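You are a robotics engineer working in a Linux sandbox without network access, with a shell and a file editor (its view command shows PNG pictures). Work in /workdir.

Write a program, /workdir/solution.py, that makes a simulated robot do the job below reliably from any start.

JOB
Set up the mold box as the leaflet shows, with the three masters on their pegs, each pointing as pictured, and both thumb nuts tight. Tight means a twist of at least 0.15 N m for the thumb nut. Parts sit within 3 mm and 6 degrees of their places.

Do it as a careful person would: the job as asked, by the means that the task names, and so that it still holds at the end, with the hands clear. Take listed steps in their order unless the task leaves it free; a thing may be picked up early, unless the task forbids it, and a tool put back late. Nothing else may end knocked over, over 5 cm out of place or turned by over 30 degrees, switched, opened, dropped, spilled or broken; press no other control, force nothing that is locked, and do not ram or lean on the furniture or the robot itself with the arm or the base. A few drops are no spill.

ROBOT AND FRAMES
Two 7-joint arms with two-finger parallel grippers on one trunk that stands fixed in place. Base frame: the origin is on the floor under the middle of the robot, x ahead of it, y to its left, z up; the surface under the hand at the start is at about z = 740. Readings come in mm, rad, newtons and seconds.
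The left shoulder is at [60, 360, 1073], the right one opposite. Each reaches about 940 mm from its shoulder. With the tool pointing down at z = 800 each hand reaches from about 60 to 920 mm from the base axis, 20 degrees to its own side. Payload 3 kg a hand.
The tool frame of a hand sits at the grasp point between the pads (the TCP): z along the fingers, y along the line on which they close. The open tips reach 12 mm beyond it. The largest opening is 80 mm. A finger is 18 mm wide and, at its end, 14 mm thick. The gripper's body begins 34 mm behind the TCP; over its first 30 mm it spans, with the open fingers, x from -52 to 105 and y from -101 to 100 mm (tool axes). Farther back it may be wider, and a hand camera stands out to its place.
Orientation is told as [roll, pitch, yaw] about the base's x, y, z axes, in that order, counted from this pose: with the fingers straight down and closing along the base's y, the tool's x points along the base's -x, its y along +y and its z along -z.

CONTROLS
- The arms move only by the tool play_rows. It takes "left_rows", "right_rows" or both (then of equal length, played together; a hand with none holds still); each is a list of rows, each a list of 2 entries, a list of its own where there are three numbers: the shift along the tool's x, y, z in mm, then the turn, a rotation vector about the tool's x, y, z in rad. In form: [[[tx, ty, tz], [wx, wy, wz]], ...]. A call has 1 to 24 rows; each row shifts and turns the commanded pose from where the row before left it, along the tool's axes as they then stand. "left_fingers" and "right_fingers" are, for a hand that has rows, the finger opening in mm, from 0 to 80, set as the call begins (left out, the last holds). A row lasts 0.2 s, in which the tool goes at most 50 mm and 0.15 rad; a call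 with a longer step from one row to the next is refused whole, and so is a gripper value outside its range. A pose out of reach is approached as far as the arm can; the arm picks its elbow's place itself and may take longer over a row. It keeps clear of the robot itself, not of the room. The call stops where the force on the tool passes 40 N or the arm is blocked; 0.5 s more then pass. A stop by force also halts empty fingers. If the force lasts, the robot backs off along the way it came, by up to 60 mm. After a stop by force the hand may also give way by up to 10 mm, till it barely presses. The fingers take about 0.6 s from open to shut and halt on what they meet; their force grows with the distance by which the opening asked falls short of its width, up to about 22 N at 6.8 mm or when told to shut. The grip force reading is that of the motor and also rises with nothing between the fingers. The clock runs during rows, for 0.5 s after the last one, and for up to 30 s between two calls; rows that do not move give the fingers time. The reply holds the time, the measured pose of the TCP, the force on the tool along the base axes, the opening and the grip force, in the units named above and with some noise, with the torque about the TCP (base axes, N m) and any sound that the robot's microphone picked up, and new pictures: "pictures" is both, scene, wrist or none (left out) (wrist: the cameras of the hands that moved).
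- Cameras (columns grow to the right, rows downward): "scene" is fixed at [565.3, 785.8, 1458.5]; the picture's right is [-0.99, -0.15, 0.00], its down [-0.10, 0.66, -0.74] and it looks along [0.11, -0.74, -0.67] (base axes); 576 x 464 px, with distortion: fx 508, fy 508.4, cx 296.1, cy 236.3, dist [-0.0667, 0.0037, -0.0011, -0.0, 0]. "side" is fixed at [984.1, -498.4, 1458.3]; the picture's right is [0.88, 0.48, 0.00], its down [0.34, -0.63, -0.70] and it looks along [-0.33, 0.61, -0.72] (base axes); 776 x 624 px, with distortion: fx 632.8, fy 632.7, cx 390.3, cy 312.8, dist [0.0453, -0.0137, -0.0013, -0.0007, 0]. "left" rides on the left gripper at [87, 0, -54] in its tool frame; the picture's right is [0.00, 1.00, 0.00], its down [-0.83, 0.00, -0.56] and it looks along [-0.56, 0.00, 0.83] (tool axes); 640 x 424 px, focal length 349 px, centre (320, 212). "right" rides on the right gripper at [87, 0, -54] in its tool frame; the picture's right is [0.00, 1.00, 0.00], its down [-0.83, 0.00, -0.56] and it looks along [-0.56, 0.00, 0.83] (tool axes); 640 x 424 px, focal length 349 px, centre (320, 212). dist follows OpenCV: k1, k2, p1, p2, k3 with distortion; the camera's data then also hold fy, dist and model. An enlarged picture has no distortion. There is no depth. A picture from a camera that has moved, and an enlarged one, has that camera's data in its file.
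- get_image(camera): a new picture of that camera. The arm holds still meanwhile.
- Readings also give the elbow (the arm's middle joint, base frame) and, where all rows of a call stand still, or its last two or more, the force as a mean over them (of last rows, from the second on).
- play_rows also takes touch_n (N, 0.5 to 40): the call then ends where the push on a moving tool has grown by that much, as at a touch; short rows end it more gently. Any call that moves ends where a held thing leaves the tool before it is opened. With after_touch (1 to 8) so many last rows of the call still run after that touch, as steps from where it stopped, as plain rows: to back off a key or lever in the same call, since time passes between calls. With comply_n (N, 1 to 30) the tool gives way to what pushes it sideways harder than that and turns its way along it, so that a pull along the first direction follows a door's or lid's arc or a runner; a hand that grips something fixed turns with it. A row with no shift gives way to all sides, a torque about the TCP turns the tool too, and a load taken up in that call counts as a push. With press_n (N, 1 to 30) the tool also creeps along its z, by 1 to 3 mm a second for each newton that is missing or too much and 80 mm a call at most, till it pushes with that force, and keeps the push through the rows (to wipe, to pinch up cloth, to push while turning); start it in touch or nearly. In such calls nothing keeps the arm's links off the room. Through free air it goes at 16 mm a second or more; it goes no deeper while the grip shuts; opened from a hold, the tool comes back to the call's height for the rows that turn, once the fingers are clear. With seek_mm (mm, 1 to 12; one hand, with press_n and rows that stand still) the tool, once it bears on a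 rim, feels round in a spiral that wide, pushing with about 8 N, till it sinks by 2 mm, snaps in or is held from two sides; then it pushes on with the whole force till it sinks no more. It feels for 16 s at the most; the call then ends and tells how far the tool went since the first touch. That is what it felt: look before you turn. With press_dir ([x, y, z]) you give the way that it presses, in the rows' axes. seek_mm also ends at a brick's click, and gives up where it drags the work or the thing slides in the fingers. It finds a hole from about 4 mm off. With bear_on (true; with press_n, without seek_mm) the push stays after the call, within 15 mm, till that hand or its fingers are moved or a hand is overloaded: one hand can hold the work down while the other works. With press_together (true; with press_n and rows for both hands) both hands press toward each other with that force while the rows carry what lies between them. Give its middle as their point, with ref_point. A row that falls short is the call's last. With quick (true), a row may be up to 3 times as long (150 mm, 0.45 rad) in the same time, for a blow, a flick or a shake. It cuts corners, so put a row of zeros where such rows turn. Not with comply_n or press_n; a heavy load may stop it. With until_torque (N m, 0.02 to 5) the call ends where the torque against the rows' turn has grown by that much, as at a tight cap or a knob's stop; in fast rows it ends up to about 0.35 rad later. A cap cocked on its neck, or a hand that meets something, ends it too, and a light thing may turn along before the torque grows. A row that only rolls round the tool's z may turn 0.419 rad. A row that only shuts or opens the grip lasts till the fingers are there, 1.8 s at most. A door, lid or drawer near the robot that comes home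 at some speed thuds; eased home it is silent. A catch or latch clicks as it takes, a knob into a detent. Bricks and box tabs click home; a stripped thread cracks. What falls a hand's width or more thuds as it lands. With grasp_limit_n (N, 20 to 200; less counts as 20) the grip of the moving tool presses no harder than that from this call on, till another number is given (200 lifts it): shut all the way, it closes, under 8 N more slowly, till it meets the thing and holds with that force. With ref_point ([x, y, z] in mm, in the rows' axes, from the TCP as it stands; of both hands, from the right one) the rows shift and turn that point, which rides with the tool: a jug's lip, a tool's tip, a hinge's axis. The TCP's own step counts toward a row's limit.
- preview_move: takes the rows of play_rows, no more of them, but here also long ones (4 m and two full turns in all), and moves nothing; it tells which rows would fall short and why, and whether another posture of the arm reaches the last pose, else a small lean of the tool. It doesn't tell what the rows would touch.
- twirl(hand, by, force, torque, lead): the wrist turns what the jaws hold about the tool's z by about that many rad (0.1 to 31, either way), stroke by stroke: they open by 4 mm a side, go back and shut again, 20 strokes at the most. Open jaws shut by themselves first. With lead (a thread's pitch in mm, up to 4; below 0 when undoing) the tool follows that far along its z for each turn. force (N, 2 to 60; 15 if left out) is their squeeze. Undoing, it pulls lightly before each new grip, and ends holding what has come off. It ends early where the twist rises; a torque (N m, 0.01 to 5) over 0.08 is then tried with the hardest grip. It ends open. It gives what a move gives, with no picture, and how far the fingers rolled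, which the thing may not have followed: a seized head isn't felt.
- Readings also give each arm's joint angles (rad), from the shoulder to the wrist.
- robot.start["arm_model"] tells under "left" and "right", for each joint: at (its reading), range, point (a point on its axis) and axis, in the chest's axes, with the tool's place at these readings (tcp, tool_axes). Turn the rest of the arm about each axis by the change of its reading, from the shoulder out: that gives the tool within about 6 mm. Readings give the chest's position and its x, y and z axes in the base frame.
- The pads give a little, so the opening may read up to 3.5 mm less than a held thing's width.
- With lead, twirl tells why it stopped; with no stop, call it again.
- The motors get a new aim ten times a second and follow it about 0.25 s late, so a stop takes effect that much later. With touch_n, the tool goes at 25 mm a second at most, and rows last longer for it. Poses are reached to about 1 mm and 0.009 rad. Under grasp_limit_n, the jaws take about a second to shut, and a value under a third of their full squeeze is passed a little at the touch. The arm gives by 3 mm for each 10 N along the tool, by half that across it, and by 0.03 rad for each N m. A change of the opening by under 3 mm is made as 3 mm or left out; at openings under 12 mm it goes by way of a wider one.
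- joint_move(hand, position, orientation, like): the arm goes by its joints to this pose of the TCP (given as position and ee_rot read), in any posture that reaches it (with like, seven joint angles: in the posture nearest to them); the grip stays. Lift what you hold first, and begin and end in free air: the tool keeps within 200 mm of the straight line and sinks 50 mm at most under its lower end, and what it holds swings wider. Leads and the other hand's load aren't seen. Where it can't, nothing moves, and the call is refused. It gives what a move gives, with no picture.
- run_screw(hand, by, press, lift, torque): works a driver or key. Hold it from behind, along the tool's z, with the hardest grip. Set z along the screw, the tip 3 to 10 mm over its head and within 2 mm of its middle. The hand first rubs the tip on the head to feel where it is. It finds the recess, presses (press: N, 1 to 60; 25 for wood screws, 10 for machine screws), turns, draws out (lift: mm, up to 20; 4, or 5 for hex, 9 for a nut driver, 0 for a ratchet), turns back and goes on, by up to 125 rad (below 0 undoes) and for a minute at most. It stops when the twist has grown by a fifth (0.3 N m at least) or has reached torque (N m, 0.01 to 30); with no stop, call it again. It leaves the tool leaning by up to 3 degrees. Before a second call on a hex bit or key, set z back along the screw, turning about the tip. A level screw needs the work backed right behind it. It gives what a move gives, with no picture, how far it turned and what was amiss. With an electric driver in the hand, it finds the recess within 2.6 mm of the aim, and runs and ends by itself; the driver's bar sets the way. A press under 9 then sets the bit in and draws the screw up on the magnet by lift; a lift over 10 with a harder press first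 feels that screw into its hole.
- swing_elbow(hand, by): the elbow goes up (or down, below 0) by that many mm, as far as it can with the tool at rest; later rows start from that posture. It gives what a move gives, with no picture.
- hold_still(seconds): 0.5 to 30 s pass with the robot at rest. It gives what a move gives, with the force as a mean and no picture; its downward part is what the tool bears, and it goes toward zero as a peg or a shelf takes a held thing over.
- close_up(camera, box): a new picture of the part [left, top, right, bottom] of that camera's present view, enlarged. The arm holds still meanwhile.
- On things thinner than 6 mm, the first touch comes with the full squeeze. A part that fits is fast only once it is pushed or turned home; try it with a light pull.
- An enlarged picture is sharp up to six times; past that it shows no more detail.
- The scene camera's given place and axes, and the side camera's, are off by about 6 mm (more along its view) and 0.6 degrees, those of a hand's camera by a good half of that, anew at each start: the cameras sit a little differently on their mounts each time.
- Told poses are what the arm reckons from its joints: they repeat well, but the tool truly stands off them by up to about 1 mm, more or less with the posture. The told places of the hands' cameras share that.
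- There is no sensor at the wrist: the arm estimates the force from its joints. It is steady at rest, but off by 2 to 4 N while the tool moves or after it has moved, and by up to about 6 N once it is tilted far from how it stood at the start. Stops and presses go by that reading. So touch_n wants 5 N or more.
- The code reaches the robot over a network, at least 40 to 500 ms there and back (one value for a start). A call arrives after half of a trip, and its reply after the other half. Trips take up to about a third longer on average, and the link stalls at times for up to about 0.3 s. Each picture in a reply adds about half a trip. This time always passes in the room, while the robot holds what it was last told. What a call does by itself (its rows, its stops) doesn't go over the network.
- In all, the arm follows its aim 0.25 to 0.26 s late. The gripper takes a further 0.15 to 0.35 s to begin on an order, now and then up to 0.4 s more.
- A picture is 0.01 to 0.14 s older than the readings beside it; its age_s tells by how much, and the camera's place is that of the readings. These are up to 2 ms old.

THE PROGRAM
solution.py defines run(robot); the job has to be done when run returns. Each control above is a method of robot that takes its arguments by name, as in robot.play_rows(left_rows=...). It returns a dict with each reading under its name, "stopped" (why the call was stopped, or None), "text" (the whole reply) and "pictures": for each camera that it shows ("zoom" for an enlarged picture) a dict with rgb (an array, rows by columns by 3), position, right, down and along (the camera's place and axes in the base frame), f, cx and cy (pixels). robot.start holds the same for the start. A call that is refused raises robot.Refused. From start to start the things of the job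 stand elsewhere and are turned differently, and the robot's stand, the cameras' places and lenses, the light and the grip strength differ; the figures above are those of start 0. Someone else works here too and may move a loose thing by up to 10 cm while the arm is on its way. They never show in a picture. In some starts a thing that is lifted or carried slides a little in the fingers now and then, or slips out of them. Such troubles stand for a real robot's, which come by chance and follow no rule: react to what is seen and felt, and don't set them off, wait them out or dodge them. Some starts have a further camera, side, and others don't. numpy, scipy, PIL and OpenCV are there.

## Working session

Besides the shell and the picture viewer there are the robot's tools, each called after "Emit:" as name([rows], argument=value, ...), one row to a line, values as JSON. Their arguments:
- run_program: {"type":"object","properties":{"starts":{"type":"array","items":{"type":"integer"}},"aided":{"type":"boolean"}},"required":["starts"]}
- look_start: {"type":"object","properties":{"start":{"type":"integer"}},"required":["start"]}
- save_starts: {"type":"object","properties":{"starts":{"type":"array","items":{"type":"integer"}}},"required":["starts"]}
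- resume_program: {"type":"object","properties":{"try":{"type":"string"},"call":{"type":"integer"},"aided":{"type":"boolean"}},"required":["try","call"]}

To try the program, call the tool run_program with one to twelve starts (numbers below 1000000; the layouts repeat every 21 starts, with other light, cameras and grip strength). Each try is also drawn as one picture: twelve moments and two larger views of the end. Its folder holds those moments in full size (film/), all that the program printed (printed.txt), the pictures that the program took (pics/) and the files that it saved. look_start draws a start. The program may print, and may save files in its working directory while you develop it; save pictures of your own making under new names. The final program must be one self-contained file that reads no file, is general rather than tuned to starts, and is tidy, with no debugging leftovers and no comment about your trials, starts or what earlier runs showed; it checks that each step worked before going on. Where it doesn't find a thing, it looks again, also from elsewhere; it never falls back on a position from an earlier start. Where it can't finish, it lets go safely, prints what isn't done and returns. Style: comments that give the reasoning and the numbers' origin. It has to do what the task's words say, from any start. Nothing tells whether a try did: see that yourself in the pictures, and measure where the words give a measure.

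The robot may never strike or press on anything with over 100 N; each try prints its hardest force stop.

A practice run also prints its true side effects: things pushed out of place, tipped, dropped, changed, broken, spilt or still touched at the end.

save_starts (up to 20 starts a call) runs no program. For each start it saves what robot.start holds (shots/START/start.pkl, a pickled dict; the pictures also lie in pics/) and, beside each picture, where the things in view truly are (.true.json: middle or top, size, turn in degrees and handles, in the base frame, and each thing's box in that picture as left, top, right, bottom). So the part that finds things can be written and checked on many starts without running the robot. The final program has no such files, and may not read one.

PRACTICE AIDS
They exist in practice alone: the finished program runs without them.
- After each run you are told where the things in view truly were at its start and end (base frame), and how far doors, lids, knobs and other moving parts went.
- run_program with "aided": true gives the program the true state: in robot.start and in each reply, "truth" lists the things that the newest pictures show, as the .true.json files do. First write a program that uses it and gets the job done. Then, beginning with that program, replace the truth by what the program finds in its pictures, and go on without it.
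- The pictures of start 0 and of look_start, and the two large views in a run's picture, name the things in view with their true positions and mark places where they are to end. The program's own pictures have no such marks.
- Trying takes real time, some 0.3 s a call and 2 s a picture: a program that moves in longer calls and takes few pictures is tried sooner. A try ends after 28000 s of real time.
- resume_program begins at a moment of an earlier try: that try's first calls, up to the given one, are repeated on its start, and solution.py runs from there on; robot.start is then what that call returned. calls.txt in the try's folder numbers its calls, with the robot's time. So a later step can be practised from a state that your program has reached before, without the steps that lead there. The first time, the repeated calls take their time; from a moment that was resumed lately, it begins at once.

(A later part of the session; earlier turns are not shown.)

```bash
cd /workdir && cat src/40_parts.py src/60_scene.py
```

```text
# ---------------------------------------------------------------------------
# The things of the job. All sizes are measured in rectified hand-camera pictures.
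# ---------------------------------------------------------------------------

# The base's frame lies in the middle of its top face: x along its length, FRONT at -y.
BASE_TOP = TABLE_Z + 16
PEG_PITCH, PEG_HEIGHT = 34.0, 6.3
STUD_X, STUD_HEIGHT = 75.0, 63.0
SHORT_WALL_X, LONG_WALL_Y, GROOVE_DEPTH = 56.0, 36.0, 8.0
WALL_HEIGHT, WALL_THICKNESS = 48.0, 5.0
WALL_TOP = WALL_HEIGHT - GROOVE_DEPTH
BAR_TOP = WALL_TOP + 9.5
TRIANGLE = np.array([(-42, -49), (-36, -60.5), (-30, -49)])
# A prism drawn in x and z: its outline's y becomes z, its height runs along -y.
UPRIGHT = pose(axes=turn((math.pi / 2, 0, 0)))


def mirrored(half):
    """A closed outline from its right half, given from the bottom up."""
    half = np.asarray(half, float)
    return np.r_[half, (half * (-1, 1))[::-1][half[::-1, 0] > 0]]


def block(x0, x1, y0, y1, z0, z1):
    return Prism(rectangle(min(x0, x1), max(x0, x1), min(y0, y1), max(y0, y1)), z0, z1)


def base_shape():
    x, y, w = SHORT_WALL_X, LONG_WALL_Y, 2.9  # half a groove's width at its rim
    quarter = np.array([(x + w, y - w), (90.6, y - w), (90.6, y + w), (x + w, y + w),
                        (x + w, 55.6), (x - w, 55.6), (x - w, y + w)])
    rims = [rectangle(w - x, x - w, w - y, y - w), mirrored(np.r_[(quarter * (1, -1))[::-1], quarter])]
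    pegs = [k * PEG_PITCH for k in (-1, 0, 1)]
    prisms = [block(-102, 102, -68, 68, -16, 0)]
    prisms += [Prism(arc(3.0, (u, 0), count=16), 0, STUD_HEIGHT - 1) for u in (-STUD_X, STUD_X)]
    prisms += [block(u - 2.9, u + 2.9, -2.9, 2.9, 0, PEG_HEIGHT - 1.2) for u in pegs]
    marks = [marking(rim, 0, 3) for rim in rims] + [marking(TRIANGLE, 0, 1.5)]
    marks += [marking(rectangle(u - 2, u + 2, -2, 2), PEG_HEIGHT, 2) for u in pegs]
    return Shape(prisms, 3, None, marks, edged=3)


BASE = base_shape()
# The rack's and the board's frames lie on the table under their middles.
RACK = Shape([block(-105, 105, -105, 105, 0, 14)], 4, "wood")
RACK_SLOTS = (-81, -27, 27, 81)  # short, long, short, long wall; they stand 5 mm up
BOARD = Shape([block(-105, 105, -90, 90, 0, 8)]
              + [block(20, 100, v - 3.8, v + 3.8, 8, 16) for v in (-25, 25)]
              + [Prism(arc(2.5, (-15, v), count=12), 8, 16) for v in (-35, 35)], 4, "wood", edged=1)
# The leaflet's frame lies under the middle of its foot, x to the reader's right. The
# A3 sheet leans back 30 degrees; its drawing "from above" is at 0.451 of full size.
SHEET = pose((0, 0, 5), turn((60 * DEG, 0, 0)))
DRAWING, DRAWING_SCALE = SHEET @ pose((150.5, 64, 0)), 0.451


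def leaflet_shape():
    edge = marking(rectangle(-102, 102, -68, 68) * DRAWING_SCALE, 0, 1.5)
    edge[:, :3] = apply(DRAWING, edge[:, :3])
    for k in (3, 6, 9):
        edge[:, k:k + 3] = edge[:, k:k + 3] @ SHEET[:3, :3].T
    return Shape([Prism(rectangle(-210, 210, 0, 297), -0.5, 0, SHEET)], 6, None, [edge])


LEAFLET = leaflet_shape()
HALF_TURN = pose(axes=about_z(math.pi))


def jaws(closing, approach, centre, depths, cost=0.0, far_side=0.0):
    """Ways to hold a part, as (tool pose in the part's frame, cost).

    The pads close along `closing` at `centre`, with the TCP one of the `depths` short
    of it (the first is the firmest). The hand may lean about the closing line, and may
    have its camera on either side; towards the part's middle that costs `far_side`.
    """
    ways = []
    for sign in (1, -1):
        y, z = sign * np.array(closing, float), np.array(approach, float)
        for lean in range(-90, 90, 6):
            axes = np.c_[np.cross(y, z), y, z] @ turn((0, lean * DEG, 0))
            extra = abs(lean) / 24 + far_side * (axes[0, 0] * centre[0] < 0)
            ways += [(pose(centre - depth * axes[:, 2], axes), cost + extra + 0.6 * k)
                     for k, depth in enumerate(depths)]
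    return ways


def flank_jaws(degrees, centre, depths, cost=0.0, far_side=0.0):
    """Holds by the sides, from the part's top or, if it lies on that, from its underside.
    Those are only shallow, which leaves room for the hand that takes it over."""
    closing = (math.cos(degrees * DEG), math.sin(degrees * DEG), 0)
    return (jaws(closing, (0, 0, -1), centre, depths, cost, far_side)
            + jaws(closing, (0, 0, 1), centre, depths[-1:], cost))


class Kind(Shape):
    """A sort of loose part. Its frame lies in its underside, on its hole's axis.

    `alike` are the turns that leave it the same for the job, `looks` those that
    only its socket tells apart.
    """

    def __init__(self, name, colour, prisms, ways, gap=1.5, markings=(), alike=(), looks=()):
        super().__init__(prisms, gap, colour, markings)
        self.name, self.alike, self.looks = name, [np.eye(4), *alike], [np.eye(4), *looks]
        self.middle = (self.corners.min(0) + self.corners.max(0)) / 2
        self.radius = np.linalg.norm(self.corners - self.middle, axis=1).max()
        self.points = np.r_[self.edges[:, :3], self.corners].astype(np.float32)
        self.holds = self.centred(*(np.array(column) for column in zip(*ways)))
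        self.grips, self.widths, self.costs = self.holds

    def centred(self, grips, costs):
        """Those grips that have some of the part between the pads, moved along their closing
        lines to its middle; with their widths and costs."""
        # The pads are 18 mm wide, and reach from 6 mm behind the TCP to 11 beyond.
        x, y, z = np.moveaxis((self.points - grips[:, None, :3, 3]) @ grips[:, :3, :3], -1, 0)
        between = (np.abs(x) < 9) & (z > -6) & (z < 11)
        low, high = np.where(between, y, 99).min(1), np.where(between, y, -99).max(1)
        grips[:, :3, 3] += grips[:, :3, 1] * ((low + high) / 2)[:, None]
        return [column[high > low] for column in (grips, high - low, costs)]


def master(name, colour, outline, holds, depths=(8, 10.5, 13.5), fold=1):
    """A master is 16 mm high, points along its +y and has a square socket underneath."""
    ways = [way for degrees, y, cost in holds for way in flank_jaws(degrees, (0, y, 8), depths, cost)]
    turns = [pose(axes=about_z(2 * math.pi * k / fold)) for k in range(fold)]
    return Kind(name, colour, [Prism(outline, 0, 16)], ways, 1.5,
                [marking(rectangle(-3.22, 3.22, -3.22, 3.22), 0, 0.8, -1)],
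                looks=turns[1:] + [t @ pose((0, 0, 16), turn((0, math.pi, 0))) for t in turns])


def heart_outline():
    """The classic heart curve, 28 mm wide; the socket is 3.1 mm nearer the tip than its origin."""
    t = np.linspace(0, 2 * math.pi, 40, endpoint=False)
    y = 13 * np.cos(t) - 5 * np.cos(2 * t) - 2 * np.cos(3 * t) - np.cos(4 * t)
    return np.c_[14 * np.sin(t) ** 3, -0.875 * y - 3.1]


def wall(name, colour, length, slot_x, slots_up):
    """Slots go half way through and are chamfered where they open."""
    slot = np.array([(2.85 + 2, 0), (2.85, 2.5), (2.85, 24)])
    half = np.r_[slot * (-1, 1) + (slot_x, 0), slot[::-1] + (slot_x, 0),
                 [(length / 2, 0), (length / 2, WALL_HEIGHT)]]
    if slots_up:
        half = (half * (1, -1) + (0, WALL_HEIGHT))[::-1]
    prism = Prism(mirrored(half), -WALL_THICKNESS / 2, WALL_THICKNESS / 2, UPRIGHT)
    ways = []
    for side in (-1, 1):
        # Held 20 mm off its middle, a wall lets the finger's root pass the stud beside it,
        # and the camera sees its near end.
        for x in (20,) if slots_up else (20, 35):
            ways += flank_jaws(90, (side * x, 0, 24), (22, 25), far_side=1.5)
        # A wall that lies flat can only be taken across its height.
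        for face in (-1, 1):
            for x in (0, length / 2 - 30, length / 2 - 9):
                ways += jaws((0, 0, 1), (0, face, 0), (side * x, 0, 24), (6, 10.5))
    return Kind(name, colour, [prism], ways, 2.5, alike=[HALF_TURN])


def bar():
    """Its z = 0 is the underside of its body; the feet reach 4.5 mm lower."""
    prism = Prism(mirrored([(39.5, 0), (42, -4.5), (52, -4.5), (52, 9.5)]), -10, 10, UPRIGHT)
    ways = []
    for x in (-28, -14, 0, 14, 28):
        ways += flank_jaws(90, (x, 0, 4.75), (6.5, 9, 12), abs(x) / 28)
        ways += [way for face in (-1, 1) for way in jaws((0, 0, 1), (0, face, 0), (x, 0, 4.75), (9,))]
    return Kind("clamp bar", "black", [prism], ways, 2,
                [marking(arc(3.6), 9.5, 1), marking(arc(3.6), 0, 1, -1)], alike=[HALF_TURN])


# The masters' holds: closing direction, where along their y, and a cost for the less steady.
HEART = master("heart", "red", heart_outline(), [(90, 0, 0), (0, -6.5, 0.3), (45, -4, 0.6), (135, -4, 0.6)])
STAR = master("star", "yellow", arc(1, start=90, end=450, count=10) * np.tile([[14.5], [8.7]], (5, 1)),
              [(90 + 72 * k, 0, 0) for k in range(5)], (11.5, 13.5), fold=5)
DROP = master("drop", "blue", np.r_[arc(11.4, (0, -2.35), 146.2, 393.8, 24), [(0, 18.15)]],
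              [(0, -2.35, 0.2), (34, -2.35, 0), (146, -2.35, 0), (90, 0, 0.8)])
MASTERS = (HEART, STAR, DROP)
SHORT_WALL = wall("short wall", "white", 110, LONG_WALL_Y, True)
LONG_WALL = wall("long wall", "teal", 180, SHORT_WALL_X, False)
WALLS = (SHORT_WALL, LONG_WALL)
BAR = bar()
NUT = Kind("thumb nut", "yellow", [Prism(arc(12.5), 5, 14), Prism(arc(7, count=20), 0, 5)],
           [way for a in range(0, 180, 15) for way in flank_jaws(a, (0, 0, 9.5), (6, 8.5, 11))],
           1.5, [marking(arc(4.1), 14, 1), marking(arc(4.1), 0, 1, -1)],
           alike=[pose(axes=about_z(a * DEG)) for a in range(30, 360, 30)])


def finger_prisms(opening):
    """The fingers as the hand's own camera has them in its way (tool frame)."""
    half = opening / 2
    profile = np.array([(0, 12), (0, -6.5), (7, -6.5), (11, -22), (11, -36), (27, -36),
                        (27, -20), (14.5, -6), (14.5, 12)]) + (half, 0)
    across = pose(axes=np.array([[0, 1, 0], [0, 0, 1], [1, 0, 0.0]]).T)
    return [Prism(profile, -9.3, 9.3, across), Prism((profile * (-1, 1))[::-1], -9.3, 9.3, across)]


def fingers_in(view):
    if view.opening is None:
        return []
    if "fingers" not in view.cache:
        view.cache["fingers"] = [(Shape(finger_prisms(view.opening), 30), view.tool)]
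    return view.cache["fingers"]


def pad_lines(opening):
    """The black pads' sharpest lines: the seam to the white finger, the tip, the back edge.

    Returns them as a shape, and for each of its points the way into the black.
    """
    rows, inward, facing = [], [], np.tile((0.85, 0, -0.53), 2)
    for side in (-1, 1):
        for a, b, way in (((8.8, 9.42, -4.5), (8.8, 9.42, 7.5), (0, -side, 0)),
                          ((8.8, 2, 9.25), (8.8, 8, 9.25), (0, 0, -1)),
                          ((-8.8, 2, -5.7), (-8.8, 6, -5.7), (0, 0, 1))):
            points = (np.linspace(a, b, 8) + (0, opening / 2, 0)) * (1, side, 1)
            rows += [np.r_[p, unit(points[1] - points[0]), facing, 1] for p in points]
            inward += [way] * 8
    return Shape([block(0, 1, 0, 1, -200, -199)], 9, None, [np.array(rows)], edged=0), np.array(inward)


# ---------------------------------------------------------------------------
# What is known of the table
# ---------------------------------------------------------------------------

FLAT = stiffness((8, 8, 0.01), (0.01, 0.01, 4))  # a thing that stands on a known level
# Starting points for the fit of a base that is only roughly known.
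ROUND_ABOUT = [pose((x, y, 0), about_z(a * DEG)) for x in (0, -8, 8) for y in (0, -8, 8) for a in (0, -7, 7)]


def find_base(views, box=BASE, within=True):
    """The base's pose from scratch; the orange triangle tells its front from its back."""
    chart = within * from_above(views, ["dark"] if box is BASE else ["dark", "teal"], BASE_TOP).sum(0)
    results = [fit(box, raised(place, BASE_TOP - TABLE_Z) @ way, views, FLAT, (10, 6, 4))
               for place in best_patches(chart, rectangle(-102, 102, -68, 68),
                                         rectangle(-118, 118, -84, 84), np.arange(0, 180, 4) * DEG, 3)
               for way in ([np.eye(4)] if box is BASE else ROUND_ABOUT)]
    place = max(results, key=lambda result: result.support * result.count / (result.count + 100)).place
    spots = at_height(TRIANGLE.mean(0) + np.mgrid[-8:9, -8:9].reshape(2, -1).T, 0)

    def orange(p):
        return sum(sample(likeness(v, "orange"), v.project(apply(p, spots))[0][None]).sum()
                   for v in views if v.shows(v.project(apply(p, spots))[0]).all())
    return max((place, place @ HALF_TURN), key=orange)


def find_pads(views):
    """Where one hand's pictures show its own pads, as a fitted pose in its tool frame."""
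    view = copy.copy(views[0])
    view.rgb = np.median([v.rgb for v in views], 0)
    view.camera, view.opening = inverse(view.tool) @ view.camera, None
    lines, inward = pad_lines(views[0].opening)
    shifts = np.mgrid[-12:13, -12:13, -12:13].reshape(3, -1).T
    light = np.log(view.rgb.mean(2) + 5)
    outer, inner = (sample(light, view.project(shifts[:, None] + lines.edges[:, :3] + k * inward)[0])
                    for k in (-0.8, 0.8))
    start = pose(shifts[np.argmax(np.sum(outer - inner, 1))])
    return fit(lines, start, [view], stiffness(3, 0.02), (1.2, 0.8, 0.5))


def calibrate(arms, views, base):
    """Finds how the hand cameras truly sit, and with that the base's pose.

    The pads, always in view, fix where a camera is. The base, flat and the same
    from every side, fixes how it is turned. The views are corrected in place.
    """
    names = [arm.name for arm in arms]

    def sighting(name, camera, result, true, mm, degrees):
        scatter = np.linalg.inv(result.weights + 1e-6 * np.eye(6)) + np.linalg.inv(stiffness(mm, degrees))
        return (6 * names.index(name), camera, inverse(camera) @ result.place, true,
                np.linalg.cholesky(np.linalg.inv(scatter)).T)

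    def residuals(x, sightings):
        # The brief gives the mounts as off by some 4 mm and 0.35 degrees.
        out = [x[:12] / np.tile([4, 4, 4, 0.35 * DEG, 0.35 * DEG, 0.35 * DEG], 2)]
        for k, camera, seen, true, root in sightings:
            true = nudged(base, (x[12], x[13], 0, 0, 0, x[14])) if true is None else true
            out.append(root @ difference(true, nudged(camera, x[k:k + 6]) @ seen))
        return np.concatenate(out)

    for reaches in ((10, 6, 3, 1.5, 0.8), (2, 1, 0.6)):
        sightings = []
        for arm in arms:
            own = [view for view in views if view.hand == arm.name]
            pads = find_pads(own)
            if pads.support > 0.6:
                sightings.append(sighting(arm.name, arm.mount, pads, np.eye(4), 0.1, 5))
            for view in own:
                result = fit(BASE, base, [view], stiffness(10, 1), reaches)
                if result.support > 0.7 and result.count > 150:
                    # Beside the edges' noise, the told tool pose errs by some 0.7 mm.
                    sightings.append(sighting(arm.name, view.camera, result, None, 0.7, 0.15))
        x = least_squares(residuals, np.zeros(15), args=(sightings,), loss="soft_l1",
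                          x_scale=[1, 1, 1, .005, .005, .005] * 2 + [1, 1, .005]).x
        base = nudged(base, (x[12], x[13], 0, 0, 0, x[14]))
        for k, arm in enumerate(arms):
            arm.mount = nudged(arm.mount, x[6 * k:6 * k + 6])
        for view in views:
            view.camera = view.tool @ arms[names.index(view.hand)].mount
    return base


def find_flat(shape, starts, views):
    """The best fit of a thing that stands on the table, from these rough poses."""
    return max((fit(shape, start, views, FLAT, (6, 3, 1.5)) for start in starts),
               key=lambda result: result.support)


def drawing_map(view, leaflet):
    """The homography from the base's x and y to the picture, by the corners of the base as it is drawn."""
    corners = rectangle(-102, 102, -68, 68).astype(np.float32)
    expected = view.project(apply(leaflet @ DRAWING, at_height(DRAWING_SCALE * corners, 0)))[0]
    # The print is about a third as bright as the paper.
    light = cv2.blur(view.rgb.max(2), (3, 3))
    dark = cv2.morphologyEx((light < 0.62 * np.percentile(light, 85)).astype(np.uint8), cv2.MORPH_OPEN, np.ones((3, 3)))
    for outline in cv2.findContours(dark, cv2.RETR_LIST, cv2.CHAIN_APPROX_SIMPLE)[0]:
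        found = cv2.approxPolyDP(cv2.convexHull(outline), 12, True)[:, 0].astype(np.float32)
        distances = np.linalg.norm(expected[:, None] - found, axis=2)
        if len(found) == 4 and distances.min(1).max() < 0.2 * np.linalg.norm(expected[0] - expected[2]):
            return cv2.getPerspectiveTransform(corners, found[np.argmin(distances, 1)])
    raise Trouble("the leaflet's drawing is not in view")


def read_drawing(view, leaflet):
    """Each master's seat on the base as the leaflet's drawing from above has it."""
    mapping, front = drawing_map(view, leaflet), np.eye(4)
    slips = np.mgrid[-3:4, -3:4].reshape(2, -1, 1).transpose(1, 2, 0) / 2  # up to 1.5 mm each way

    def mean(image, points, seat):
        drawn = apply(front @ seat, at_height((points + slips).reshape(-1, 2), 0))[:, :2]
        return sample(image, cv2.perspectiveTransform(drawn.reshape(len(slips), -1, 2), mapping)).mean(1)

    def clear_best(options, score):
        scores = [np.max(score(option)) for option in options]
        if sorted(scores)[-2] > 0.75 * max(scores) - 0.01:
            raise Trouble("the leaflet's drawing is not clear")
        return options[np.argmax(scores)]

    # The triangle tells which way round the base is drawn.
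    core = (TRIANGLE + 2 * TRIANGLE.mean(0)) / 3
    front = clear_best([np.eye(4), HALF_TURN], lambda way: mean(likeness(view, "orange"), core, way))
    seats, light = {}, view.rgb.max(2) / view.table.max()
    for kind in MASTERS:
        # Colour tells the peg. It blurs more than brightness, which tells the way it points.
        peg = clear_best([pose((k * PEG_PITCH, 0, 0)) for k in (-1, 0, 1)],
                         lambda seat: mean(likeness(view, kind.colour), arc(4), seat))
        rim, ways = along_outline(kind.prisms[0].outline, 1.0)
        outward = ways[:, ::-1] * (1, -1)
        seats[kind] = clear_best([peg @ pose(axes=about_z(q * math.pi / 2)) for q in range(4)],
                                 lambda seat: mean(light, rim - 1.6 * outward, seat)
                                 - mean(light, rim + 0.3 * outward, seat))
    return seats


def nearest_views(views, point, count=3):
    """The views that show the point largest, clear of the picture's edge and the fingers."""
    def distance(view):
        pixels, depth = view.project(point)
        clear = view.shows(pixels, 15) and not covered(view, [], 15)[tuple(pixels.astype(int)[::-1])]
        return depth / view.f + (0 if clear else 100)
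    return sorted(views, key=distance)[:count]


class Part:
    def __init__(self, kind, place, score=math.inf):
        self.kind, self.place, self.score = kind, place, score

    @property
    def middle(self):
        return apply(self.place, self.kind.middle)


def upright_wall(part):
    return part.kind in WALLS and tilt(part.place) < 20 * DEG


class Scene:
    """The fixtures, the base, the parts that lie about and those that sit in the box."""

    def __init__(self, views, base):
        self.base, self.base_lost, self.seated, self.last_seen = base, False, [], {}
        table, wood, white = from_above(views, ["table", "wood", "white"], TABLE_Z + 6)
        rows = cv2.blur(table.mean(1)[:, None], (1, 3))[:, 0]
        self.table_edge = GRID[np.argmax(rows[4:110] - rows[:106]) + 2, 0, 0]
        wood[GRID[..., 0] < self.table_edge] = 0
        near_square = np.arange(-8, 9, 2) * DEG
        woods = best_patches(wood, rectangle(-105, 105, -98, 98), rectangle(-125, 125, -118, 118),
                             near_square, 2)
        woods = [[place @ pose((0, v, 0)) for v in (-8, 0, 8)] for place in woods]
        # The rack is the one under the long walls.
        teal = from_above(views, ["teal"], TABLE_Z + 40)[0]
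        woods.sort(key=lambda starts: teal[np.abs(GRID - starts[1][:2, 3]).max(2) < 105].sum())
        self.board, self.rack = (find_flat(shape, starts, views).place
                                 for shape, starts in zip((BOARD, RACK), woods))
        white[GRID[..., 0] < self.table_edge + 100] = 0
        feet = best_patches(white, rectangle(-210, 210, 0, 20), rectangle(-240, 240, -20, 20),
                            np.arange(-120, -59, 1.5) * DEG, 2)
        self.leaflet = find_flat(LEAFLET, [foot @ pose((u, v, 0)) for foot in feet
                                           for u in (-5, 5) for v in (-8, 0, 8)], views).place
        self.loose = self.racked()

    def racked(self):
        """The walls as they would stand in the rack's slots."""
        return [Part(WALLS[k % 2], self.rack @ pose((x, 0, 5), about_z(math.pi / 2))) for k, x in enumerate(RACK_SLOTS)]

    def things(self, *without):
        """All that is known to stand on the table, as (shape, pose) pairs."""
        return ([(BASE, self.base), (RACK, self.rack), (BOARD, self.board), (LEAFLET, self.leaflet)]
                + [(kind, self.base @ seat) for kind, seat in self.seated]
                + [(part.kind, part.place) for part in self.loose if part not in without])

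    def box(self):
        """The base with what is seated on it, as one shape. The walls' edges count too, but only
        once all four are in: till they interlock, each can lean by 5 degrees."""
        if not self.seated:
            return BASE
        box = copy.copy(BASE)
        carried = [(kind, Prism(p.outline, p.z0, p.z1, seat @ p.frame))
                   for kind, seat in self.seated for p in kind.prisms]
        box.prisms = BASE.prisms + [prism for _, prism in carried]
        walls = [prism.edges(6) for kind, prism in carried if kind in WALLS]
        box.edges = np.concatenate([BASE.edges] + (walls if len(walls) == 4 else []))
        return box

    def has_seated(self, kind, seat):
        return any(other is kind and apart(place, seat)[0] < 5 for other, place in self.seated)

    def lying(self, kind):
        """The loose parts of this kind to choose from; one that lies on the base has to go first."""
        parts = [part for part in self.loose if part.kind is kind]
        return [part for part in parts
                if np.all(np.abs(apply(inverse(self.base), part.middle)[:2]) < (110, 76))] or parts

    def missing(self, kind, least=0):
        """How many of this kind are neither seated nor seen lying about with this score."""
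        return ((1 if kind in MASTERS else 2) - sum(other is kind for other, _ in self.seated)
                - sum(part.kind is kind and part.score > least for part in self.loose))

    def forget(self, part):
        self.loose.remove(part)
        self.last_seen[part.kind] = part.middle

    def shown(self, kind, place, views, others):
        """The share of the part's visible outline that has its colour just inside, or None."""
        values = []
        for view in views:
            points, _, across, sort = kind.seen_edges(place, view, others + fingers_in(view))
            pixels = view.project((points - 2 * across)[sort > 0])[0]
            if len(pixels) > 15:
                values.append(sample(likeness(view, kind.colour), pixels[None])[0])
        return np.concatenate(values).mean() if values else None

    def plausible(self, kind, place, views, part=None):
        """Whether the kind's colour shows at this pose. The base's dark edge can pass for
        a bar, but that would lie in the base."""
        x, y, z = apply(inverse(self.base) @ place, kind.points).T
        if kind is BAR and np.mean((np.abs(x) < 99) & (np.abs(y) < 65) & (z < -3)) > 0.1:
            return False
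        return (self.shown(kind, place, views, self.things(part)) or 0) > 0.4

    def update(self, views, families):
        """Forgets parts of these families that are gone from their places, and finds new ones."""
        for kinds in families:
            for part in [part for part in self.loose if part.kind in kinds]:
                share = self.shown(part.kind, part.place, views, self.things(part))
                if share is not None and share < 0.3:
                    self.forget(part)
            for near, guess in self.leads(kinds, views):
                close = nearest_views(views, near)
                kind, result = identify(kinds, near, close, self.things(), guess)
                log("  patch", kind.name, near.round(), "%.2f %.2f" % (result.support, result.detail), (fmt(result.place), self.shown(kind, result.place, close, self.things())) if result.support else "")  #DBG
                if result.support > 0.55 and self.plausible(kind, result.place, close):
                    self.loose.append(Part(kind, result.place, result.score))
                    if self.missing(kind) < 0:
                        self.loose.remove(min((part for part in self.loose if part.kind is kind),
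                                              key=lambda part: part.score))

    def leads(self, kinds, views):
        """Yields points at which there may be a new part, each with a guess at its pose or None."""
        # A wall that has dropped back into its slot is seen edge on, and hardly makes a patch.
        for part in self.racked():
            if part.kind in kinds and all(np.linalg.norm(part.middle - known.middle) > 25 for known in self.loose):
                yield part.middle, part.place
        # A part lies on the table or a board, or else on top of something taller.
        for heights in (np.full(GRID.shape[:2], TABLE_Z + 14), Relief(self.things()).under(GRID, 8) + 10):
            yield from ((near, None) for near in self.patches(kinds, views, heights))

    def patches(self, kinds, views, heights):
        """Middles of the patches of the kinds' colour, at these heights, that no known thing accounts for."""
        skip, found = look_alikes(kinds[0], self.things()), []
        chart = from_above(views, [kinds[0].colour], heights, skip)[0]
        chart[GRID[..., 0] < self.table_edge + 4] = 0
        chart[apply(inverse(self.leaflet), at_height(GRID.reshape(-1, 2), 0))[:, 1].reshape(chart.shape) > 120] = 0
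        mask = cv2.morphologyEx((chart > 0.4).astype(np.uint8), cv2.MORPH_OPEN, np.ones((3, 3)))
        count, labels = cv2.connectedComponents(mask)
        # In mm^2, a patch is from a sixth (of a wall: its edge) to four times the part's face.
        face = np.prod(np.sort(np.ptp(kinds[0].corners, axis=0))[1:])
        for cells in (labels == k for k in range(1, count)):
            if min(0.15 * face, 300) < cells.sum() * CELL ** 2 < 4 * face:
                found.append(np.r_[GRID[cells].mean(0), heights[cells].mean() - 2])
        return found


FAMILIES = ((HEART,), (DROP,), (STAR, NUT), (BAR,), (SHORT_WALL,), (LONG_WALL,))
```

```bash
cd /workdir && cat tmp/t49.py; echo ------; cat tmp/t50.py; echo -----; cat tmp/ed.py; cat tmp/sl.sh; ls; ls tries | tail -20
```

```text
"""rake coverage: move parts outward, rake by pure translation until grippable"""
import sys
argv=sys.argv; sys.argv=['x']
exec(open('/workdir/tmp/t48.py').read())
def log(*a): pass
ENDS=BAR.grips[(BAR.grips[:,0,3]<-20)&(BAR.grips[:,2,2]<-0.6)]
rng=np.random.default_rng(int(argv[1])); tot=collections.Counter()
for run in argv[2:]:
    job,sc=loaded(run); every=list(sc.loose); out=[]
    for part in [p for p in every if p.kind not in WALLS]:
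        kind=part.kind; home=part.place
        if min(np.linalg.norm(home[:2,3]-arm.shoulder[:2]) for arm in job.arms)<760: continue
        sc.seated=box_for(kind); sc.loose=[p for p in every if kind in MASTERS or p.kind is NUT or p.kind is kind]
        rel=job.relief(part); k=0
        for _ in range(60):
            a=rng.uniform(0,6.3); d=rng.uniform(50,100)
            p=pose((home[0,3]+d*math.cos(a),home[1,3]+d*math.sin(a),TABLE_Z-kind.corners[:,2].min()),about_z(heading(home)))
            rad=min(np.linalg.norm(p[:2,3]-arm.shoulder[:2]) for arm in job.arms)
            if rel.under(apply(p,kind.points),8).max()>TABLE_Z: continue
            part.place=p; k+=1; n=0; t=time.time(); trace=''
            while rad>790 and n<4 and not job.options([part],SEATS[kind]):
                S=[s for arm in job.arms for s in strokes(arm,rel,part,ENDS)]
                if not S: n=9; break
                s=min(S,key=lambda s:s[0]); part.place=shifted(part.place,s[3]-7*unit(s[3])); n+=1; trace+='>(%d,%d)'%tuple(part.place[:2,3])
            tot[n]+=1
            if n: out.append('%s(%d,%d) r%d %s%s'%(kind.name[-3:],*p[:2,3],rad,trace,' FAIL' if n>3 else ''))
            if k==5: break
        part.place=home
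    print('L%d'%(int(run.split('start')[1])%21),out,flush=True)
print(tot)
------
import sys
argv=sys.argv; sys.argv=['x']
exec(open('/workdir/tmp/t48.py').read())
def log(*a): pass
def top(job,part=None,extra=(),S=0.75):
    rel=job.relief(); h=np.clip((rel.heights-TABLE_Z),0,120); im=cv2.applyColorMap((255*np.sqrt(h/120)).astype(np.uint8),cv2.COLORMAP_VIRIDIS)
    for arm in job.arms:
        for r in (785,885): cv2.circle(im,(int(arm.shoulder[1]-AREA_LOW[1]),int(arm.shoulder[0]-AREA_LOW[0])),r,(200,200,200),1)
    for pts,c in extra:
        for q in pts: cv2.circle(im,(int(q[1]-AREA_LOW[1]),int(q[0]-AREA_LOW[0])),1,c,-1)
    return cv2.resize(im[100:700,250:1100][::-1,::-1],None,fx=S,fy=S,interpolation=cv2.INTER_AREA)
RUN={int(r.split('start')[1][:-4])%21:r[len('/workdir/tmp/loose_'):-4] for r in glob.glob('/workdir/tmp/loose_*.pkl')}
def case(L,name,x,y):
    job,sc=loaded(RUN[L]); every=list(sc.loose)
    part=min((p for p in every if p.kind.name.endswith(name)),key=lambda p:np.linalg.norm(p.middle[:2]-(x,y))); kind=part.kind
    sc.seated=box_for(kind); sc.loose=[p for p in every if kind in MASTERS or p.kind is NUT or p.kind is kind]
    part.place=pose((x,y,TABLE_Z-kind.corners[:,2].min()),about_z(heading(part.place)))
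    return job,sc,part
CASES=[(9,'art',892,20),(9,'bar',919,-51),(0,'art',882,-14),(0,'nut',868,179),(0,'nut',859,27),(2,'art',909,-7),(2,'bar',937,129),(13,'bar',919,-187),(15,'nut',887,46),(16,'rop',879,-7),(16,'rop',911,-2),(5,'rop',948,-171)]
if argv[0].endswith('t50.py'):
    ims=[]
    for c in CASES:
        job,sc,part=case(*c); ims.append(top(job,extra=[(apply(part.place,part.kind.points),(0,0,255))],S=0.6))
    mont(ims,3,'/workdir/tmp/m1.png',None,[str(c) for c in CASES])
-----
def sub(f,a,b,count=1):
    p='/workdir/src/'+f; s=open(p).read()
    assert s.count(a)>=1, (f,a[:60])
    assert count!=1 or s.count(a)==1, ('many',f,a[:60])
    open(p,'w').write(s.replace(a,b))
def between(f,a,z,b):
    """replace from the start of a up to (not including) z"""
    p='/workdir/src/'+f; s=open(p).read()
    i=s.index(a); j=s.index(z,i) if z else len(s)
    open(p,'w').write(s[:i]+b+s[j:])
#!/bin/bash
# sl.sh RUN T0 T1 [all]
if [ -n "$4" ]; then P='NOMATCHXX'; else P="   <|  base [0-9]|stroke| free "; fi
awk -v a=$2 -v b=$3 '{t=substr($1,2)+0} t>=a && t<=b' runs/$1/log.txt | grep -vE "$P" | cut -c1-${W:-170}
build.py
log.txt
pics
runs
shots
solution.py
src
start0
tmpls: cannot access 'tries': No such file or directory
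```

```bash
cd /workdir && cat tmp/t48.py; ls tmp/loose_*; ls runs | tail -16; cat src/30_shape.py | head -70; cat src/55_find.py | head -40
```

```text
import sys
__name__='x'
exec(open('/workdir/tmp/show.py').read())
import time,os
_v=views
def views(run,ns=None): return _v(run,range(20))
class R:
    class Refused(Exception): pass
def loaded(run):
    f='/workdir/tmp/loose_%s.pkl'%run
    V,sc=scene_of(run)
    if not os.path.exists(f):
        sc.loose=sc.racked(); sc.update([V[n] for n in range(8)],FAMILIES[:4])
        pickle.dump([(p.kind.name,p.place) for p in sc.loose],open(f,'wb'))
    sc.loose=[Part(KIND[k],p) for k,p in pickle.load(open(f,'rb'))]
    L=open(rundir(run)+'/log.txt').read()
    if ' drag ' in L: sc.base=[d for d in notes(run) if d['tag']=='base'][-1]['place']
    r=R(); r.start=pickle.load(open(sorted(glob.glob('/workdir/shots/*/start.pkl'))[0],'rb'))
    job=Job(r); job.scene=sc
    return job,sc
SEATS={HEART:pose((-34,0,0),about_z(math.pi)),STAR:np.eye(4),DROP:pose((34,0,0)),BAR:PAIRS[2][1],NUT:PAIRS[3][1]}
def box_for(kind):
    n={BAR:2,NUT:3}.get(kind,0)
    return [(o,w@p) for o,p in PAIRS[:n] for w in (np.eye(4),HALF_TURN)]
if sys.argv[0].endswith('t48.py'):
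  rng=np.random.default_rng(int(sys.argv[1]))
  for run in sys.argv[2:]:
    job,sc=loaded(run); every=list(sc.loose); n=0; bad=[]; own=[]
    for part in [p for p in every if p.kind not in WALLS]:
        kind=part.kind; home=part.place
        sc.seated=box_for(kind); sc.loose=[p for p in every if kind in MASTERS or p.kind is NUT or p.kind is kind]
        c=min((g.cost for g in job.options([part],SEATS[kind])),default=np.inf)
        if c>7: own.append('%s(%d,%d) %.1f'%(kind.name[-3:],*part.middle[:2],c))
        rel=job.relief(part); k=0
        for _ in range(40):
            a=rng.uniform(0,6.3); d=rng.uniform(50,100)
            p=pose((home[0,3]+d*math.cos(a),home[1,3]+d*math.sin(a),TABLE_Z-kind.corners[:,2].min()),about_z(rng.uniform(0,6.3) if kind is not BAR else heading(home)+rng.uniform(-.5,.5)))
            rad=min(np.linalg.norm(p[:2,3]-arm.shoulder[:2]) for arm in job.arms)
            if rel.under(apply(p,kind.points),8).max()>TABLE_Z or rad>886 or p[0,3]<sc.table_edge+20: continue
            part.place=p; n+=1; k+=1
            if not job.options([part],SEATS[kind]): bad.append('%s(%d,%d) r%d'%(kind.name[-3:],*p[:2,3],rad))
            if k==4: break
        part.place=home
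    print('L%d'%(int(run.split('start')[1])%21),'own:',own,'| moved',len(bad),'/',n,bad,flush=True)
tmp/loose_023_start108.pkl
tmp/loose_023_start109.pkl
tmp/loose_023_start110.pkl
tmp/loose_023_start111.pkl
tmp/loose_023_start112.pkl
tmp/loose_023_start113.pkl
tmp/loose_023_start114.pkl
tmp/loose_023_start115.pkl
tmp/loose_023_start116.pkl
tmp/loose_023_start117.pkl
tmp/loose_023_start126.pkl
tmp/loose_023_start128.pkl
tmp/loose_025_start118.pkl
tmp/loose_025_start119.pkl
tmp/loose_025_start120.pkl
tmp/loose_025_start121.pkl
tmp/loose_025_start122.pkl
tmp/loose_025_start123.pkl
tmp/loose_025_start124.pkl
tmp/loose_025_start125.pkl
tmp/loose_025_start127.pkl
027_start170
027_start176
027_start183
028_start170
029_start200
029_start201
029_start202
029_start203
029_start204
029_start205
029_start206
029_start207
029_start208
029_start209
029_start210
029_start211
# ---------------------------------------------------------------------------
# Shapes: unions of prisms, with points along their edges to match to pictures
# ---------------------------------------------------------------------------


def rectangle(x0, x1, y0, y1):
    return np.array([[x0, y0], [x1, y0], [x1, y1], [x0, y1]], float)


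def arc(radius, centre=(0, 0), start=0, end=360, count=32):
    angles = np.linspace(start, end, count, endpoint=end - start < 360) * DEG
    return radius * np.c_[np.cos(angles), np.sin(angles)] + centre


def along_outline(outline, gap):
    """Points about `gap` apart along a closed outline, and its direction there."""
    sides = np.roll(outline, -1, 0) - outline
    ends = np.cumsum(np.linalg.norm(sides, axis=1))
    count = max(4, round(ends[-1] / gap))
    run = (np.arange(count) + 0.5) * ends[-1] / count
    k = np.searchsorted(ends, run)
    ways = unit(sides)[k]
    return outline[k] + sides[k] - ways * (ends[k] - run)[:, None], ways


def at_height(points, z):
    return np.c_[points, np.full(len(points), float(z))]


class Prism:
    """A counter-clockwise outline drawn out from z0 to z1 in a frame of its own."""

    def __init__(self, outline, z0, z1, frame=None):
        self.outline, self.z0, self.z1 = np.asarray(outline, float), z0, z1
        self.frame = np.eye(4) if frame is None else frame
        self.corners = apply(self.frame, np.r_[at_height(self.outline, z0),
                                               at_height(self.outline, z1)])

    def blocks(self, points, eye):
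        """Which points are inside the prism or hidden by it from the eye."""
        back = inverse(self.frame)
        a, b = apply(back, points), apply(back, eye)
        rise = b[2] - a[:, 2]
        rise[np.abs(rise) < 1e-6] = 1e-6
        t = np.clip([(self.z0 - a[:, 2]) / rise, (self.z1 - a[:, 2]) / rise], 0, 1)
        p, q = (a[:, :2] + k[:, None] * (b[:2] - a[:, :2]) for k in (t.min(0), t.max(0)))
        near = ((t[0] != t[1]) & np.all(np.maximum(p, q) > self.outline.min(0), 1)
                & np.all(np.minimum(p, q) < self.outline.max(0), 1))
        # Count the sides that the ray crosses, within the prism's height and beyond it.
        way = (q - p)[near][:, None] + (1e-7, 2e-7)
        to_side = self.outline - p[near][:, None]
        sides = np.roll(self.outline, -1, 0) - self.outline
        slant = way[..., 0] * sides[:, 1] - way[..., 1] * sides[:, 0] + 1e-18
        on_ray = (to_side[..., 0] * sides[:, 1] - to_side[..., 1] * sides[:, 0]) / slant
        on_side = (to_side[..., 0] * way[..., 1] - to_side[..., 1] * way[..., 0]) / slant
        crossed = (on_side >= 0) & (on_side < 1) & (on_ray > 0)
        near[near] = np.any(crossed & (on_ray < 1), 1) | (crossed.sum(1) % 2 == 1)
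        return near

    def edges(self, gap):
        """Rows of: point, direction, the two faces' normals, and 1 if the edge is sharp."""
        points, ways = along_outline(self.outline, gap)
        ways = at_height(ways, 0)
        outward, one = np.cross(ways, (0, 0, 1)), np.ones(len(points))
        rows = [np.c_[at_height(points, z), ways, outward, np.outer(one, (0, 0, up)), one]
                for z, up in ((self.z0, -1), (self.z1, 1))]
        after = at_height(unit(np.roll(self.outline, -1, 0) - self.outline), 0)
        before = np.roll(after, 1, 0)
        convex = np.cross(before, after)[:, 2] > 0
        count = max(1, round((self.z1 - self.z0) / gap))
# ---------------------------------------------------------------------------
# Finding things without knowing where they are
# ---------------------------------------------------------------------------

# The work area as a grid seen from above: rows run along x, columns along y.
AREA_LOW, AREA_HIGH, CELL = np.array([380.0, -640.0]), np.array([1120.0, 720.0]), 2.0
GRID = np.stack(np.meshgrid(*[np.arange(a, b, CELL) for a, b in zip(AREA_LOW, AREA_HIGH)],
                            indexing="ij"), -1)


def fill(image, pixels, value):
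    hull = cv2.convexHull(np.round(np.clip(pixels, -2e4, 2e4) * 16).astype(np.int32))
    cv2.fillConvexPoly(image, hull, value, cv2.LINE_8, 4)


def covered(view, things, margin=2):
    """The pixels that the fingers and these (shape, pose) pairs take up."""
    mask = np.zeros(view.rgb.shape[:2], np.uint8)
    for shape, place in list(things) + fingers_in(view):
        for prism in shape.prisms:
            pixels, depth = view.project(apply(place, prism.corners))
            if np.any(depth > 1):
                fill(mask, pixels, 1)
    return cv2.dilate(mask, np.ones((2 * margin + 1,) * 2, np.uint8)) > 0


def from_above(views, colours, z, skip=()):
    """Per colour, its mean likeness over the views at each cell, at that height."""
    points = np.dstack([GRID, np.full(GRID.shape[:2], z)])
    sums, count = np.zeros((len(colours),) + GRID.shape[:2], np.float32), 0
    for view in views:
        pixels, depth = view.project(points)
        seen = view.shows(pixels) & (depth > 20)
        seen &= sample(covered(view, skip).astype(np.float32), pixels) < 0.5
        count = count + seen
        for total, colour in zip(sums, colours):
            total += seen * sample(likeness(view, colour), pixels)
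    return sums / np.maximum(count, 1).astype(np.float32)
```

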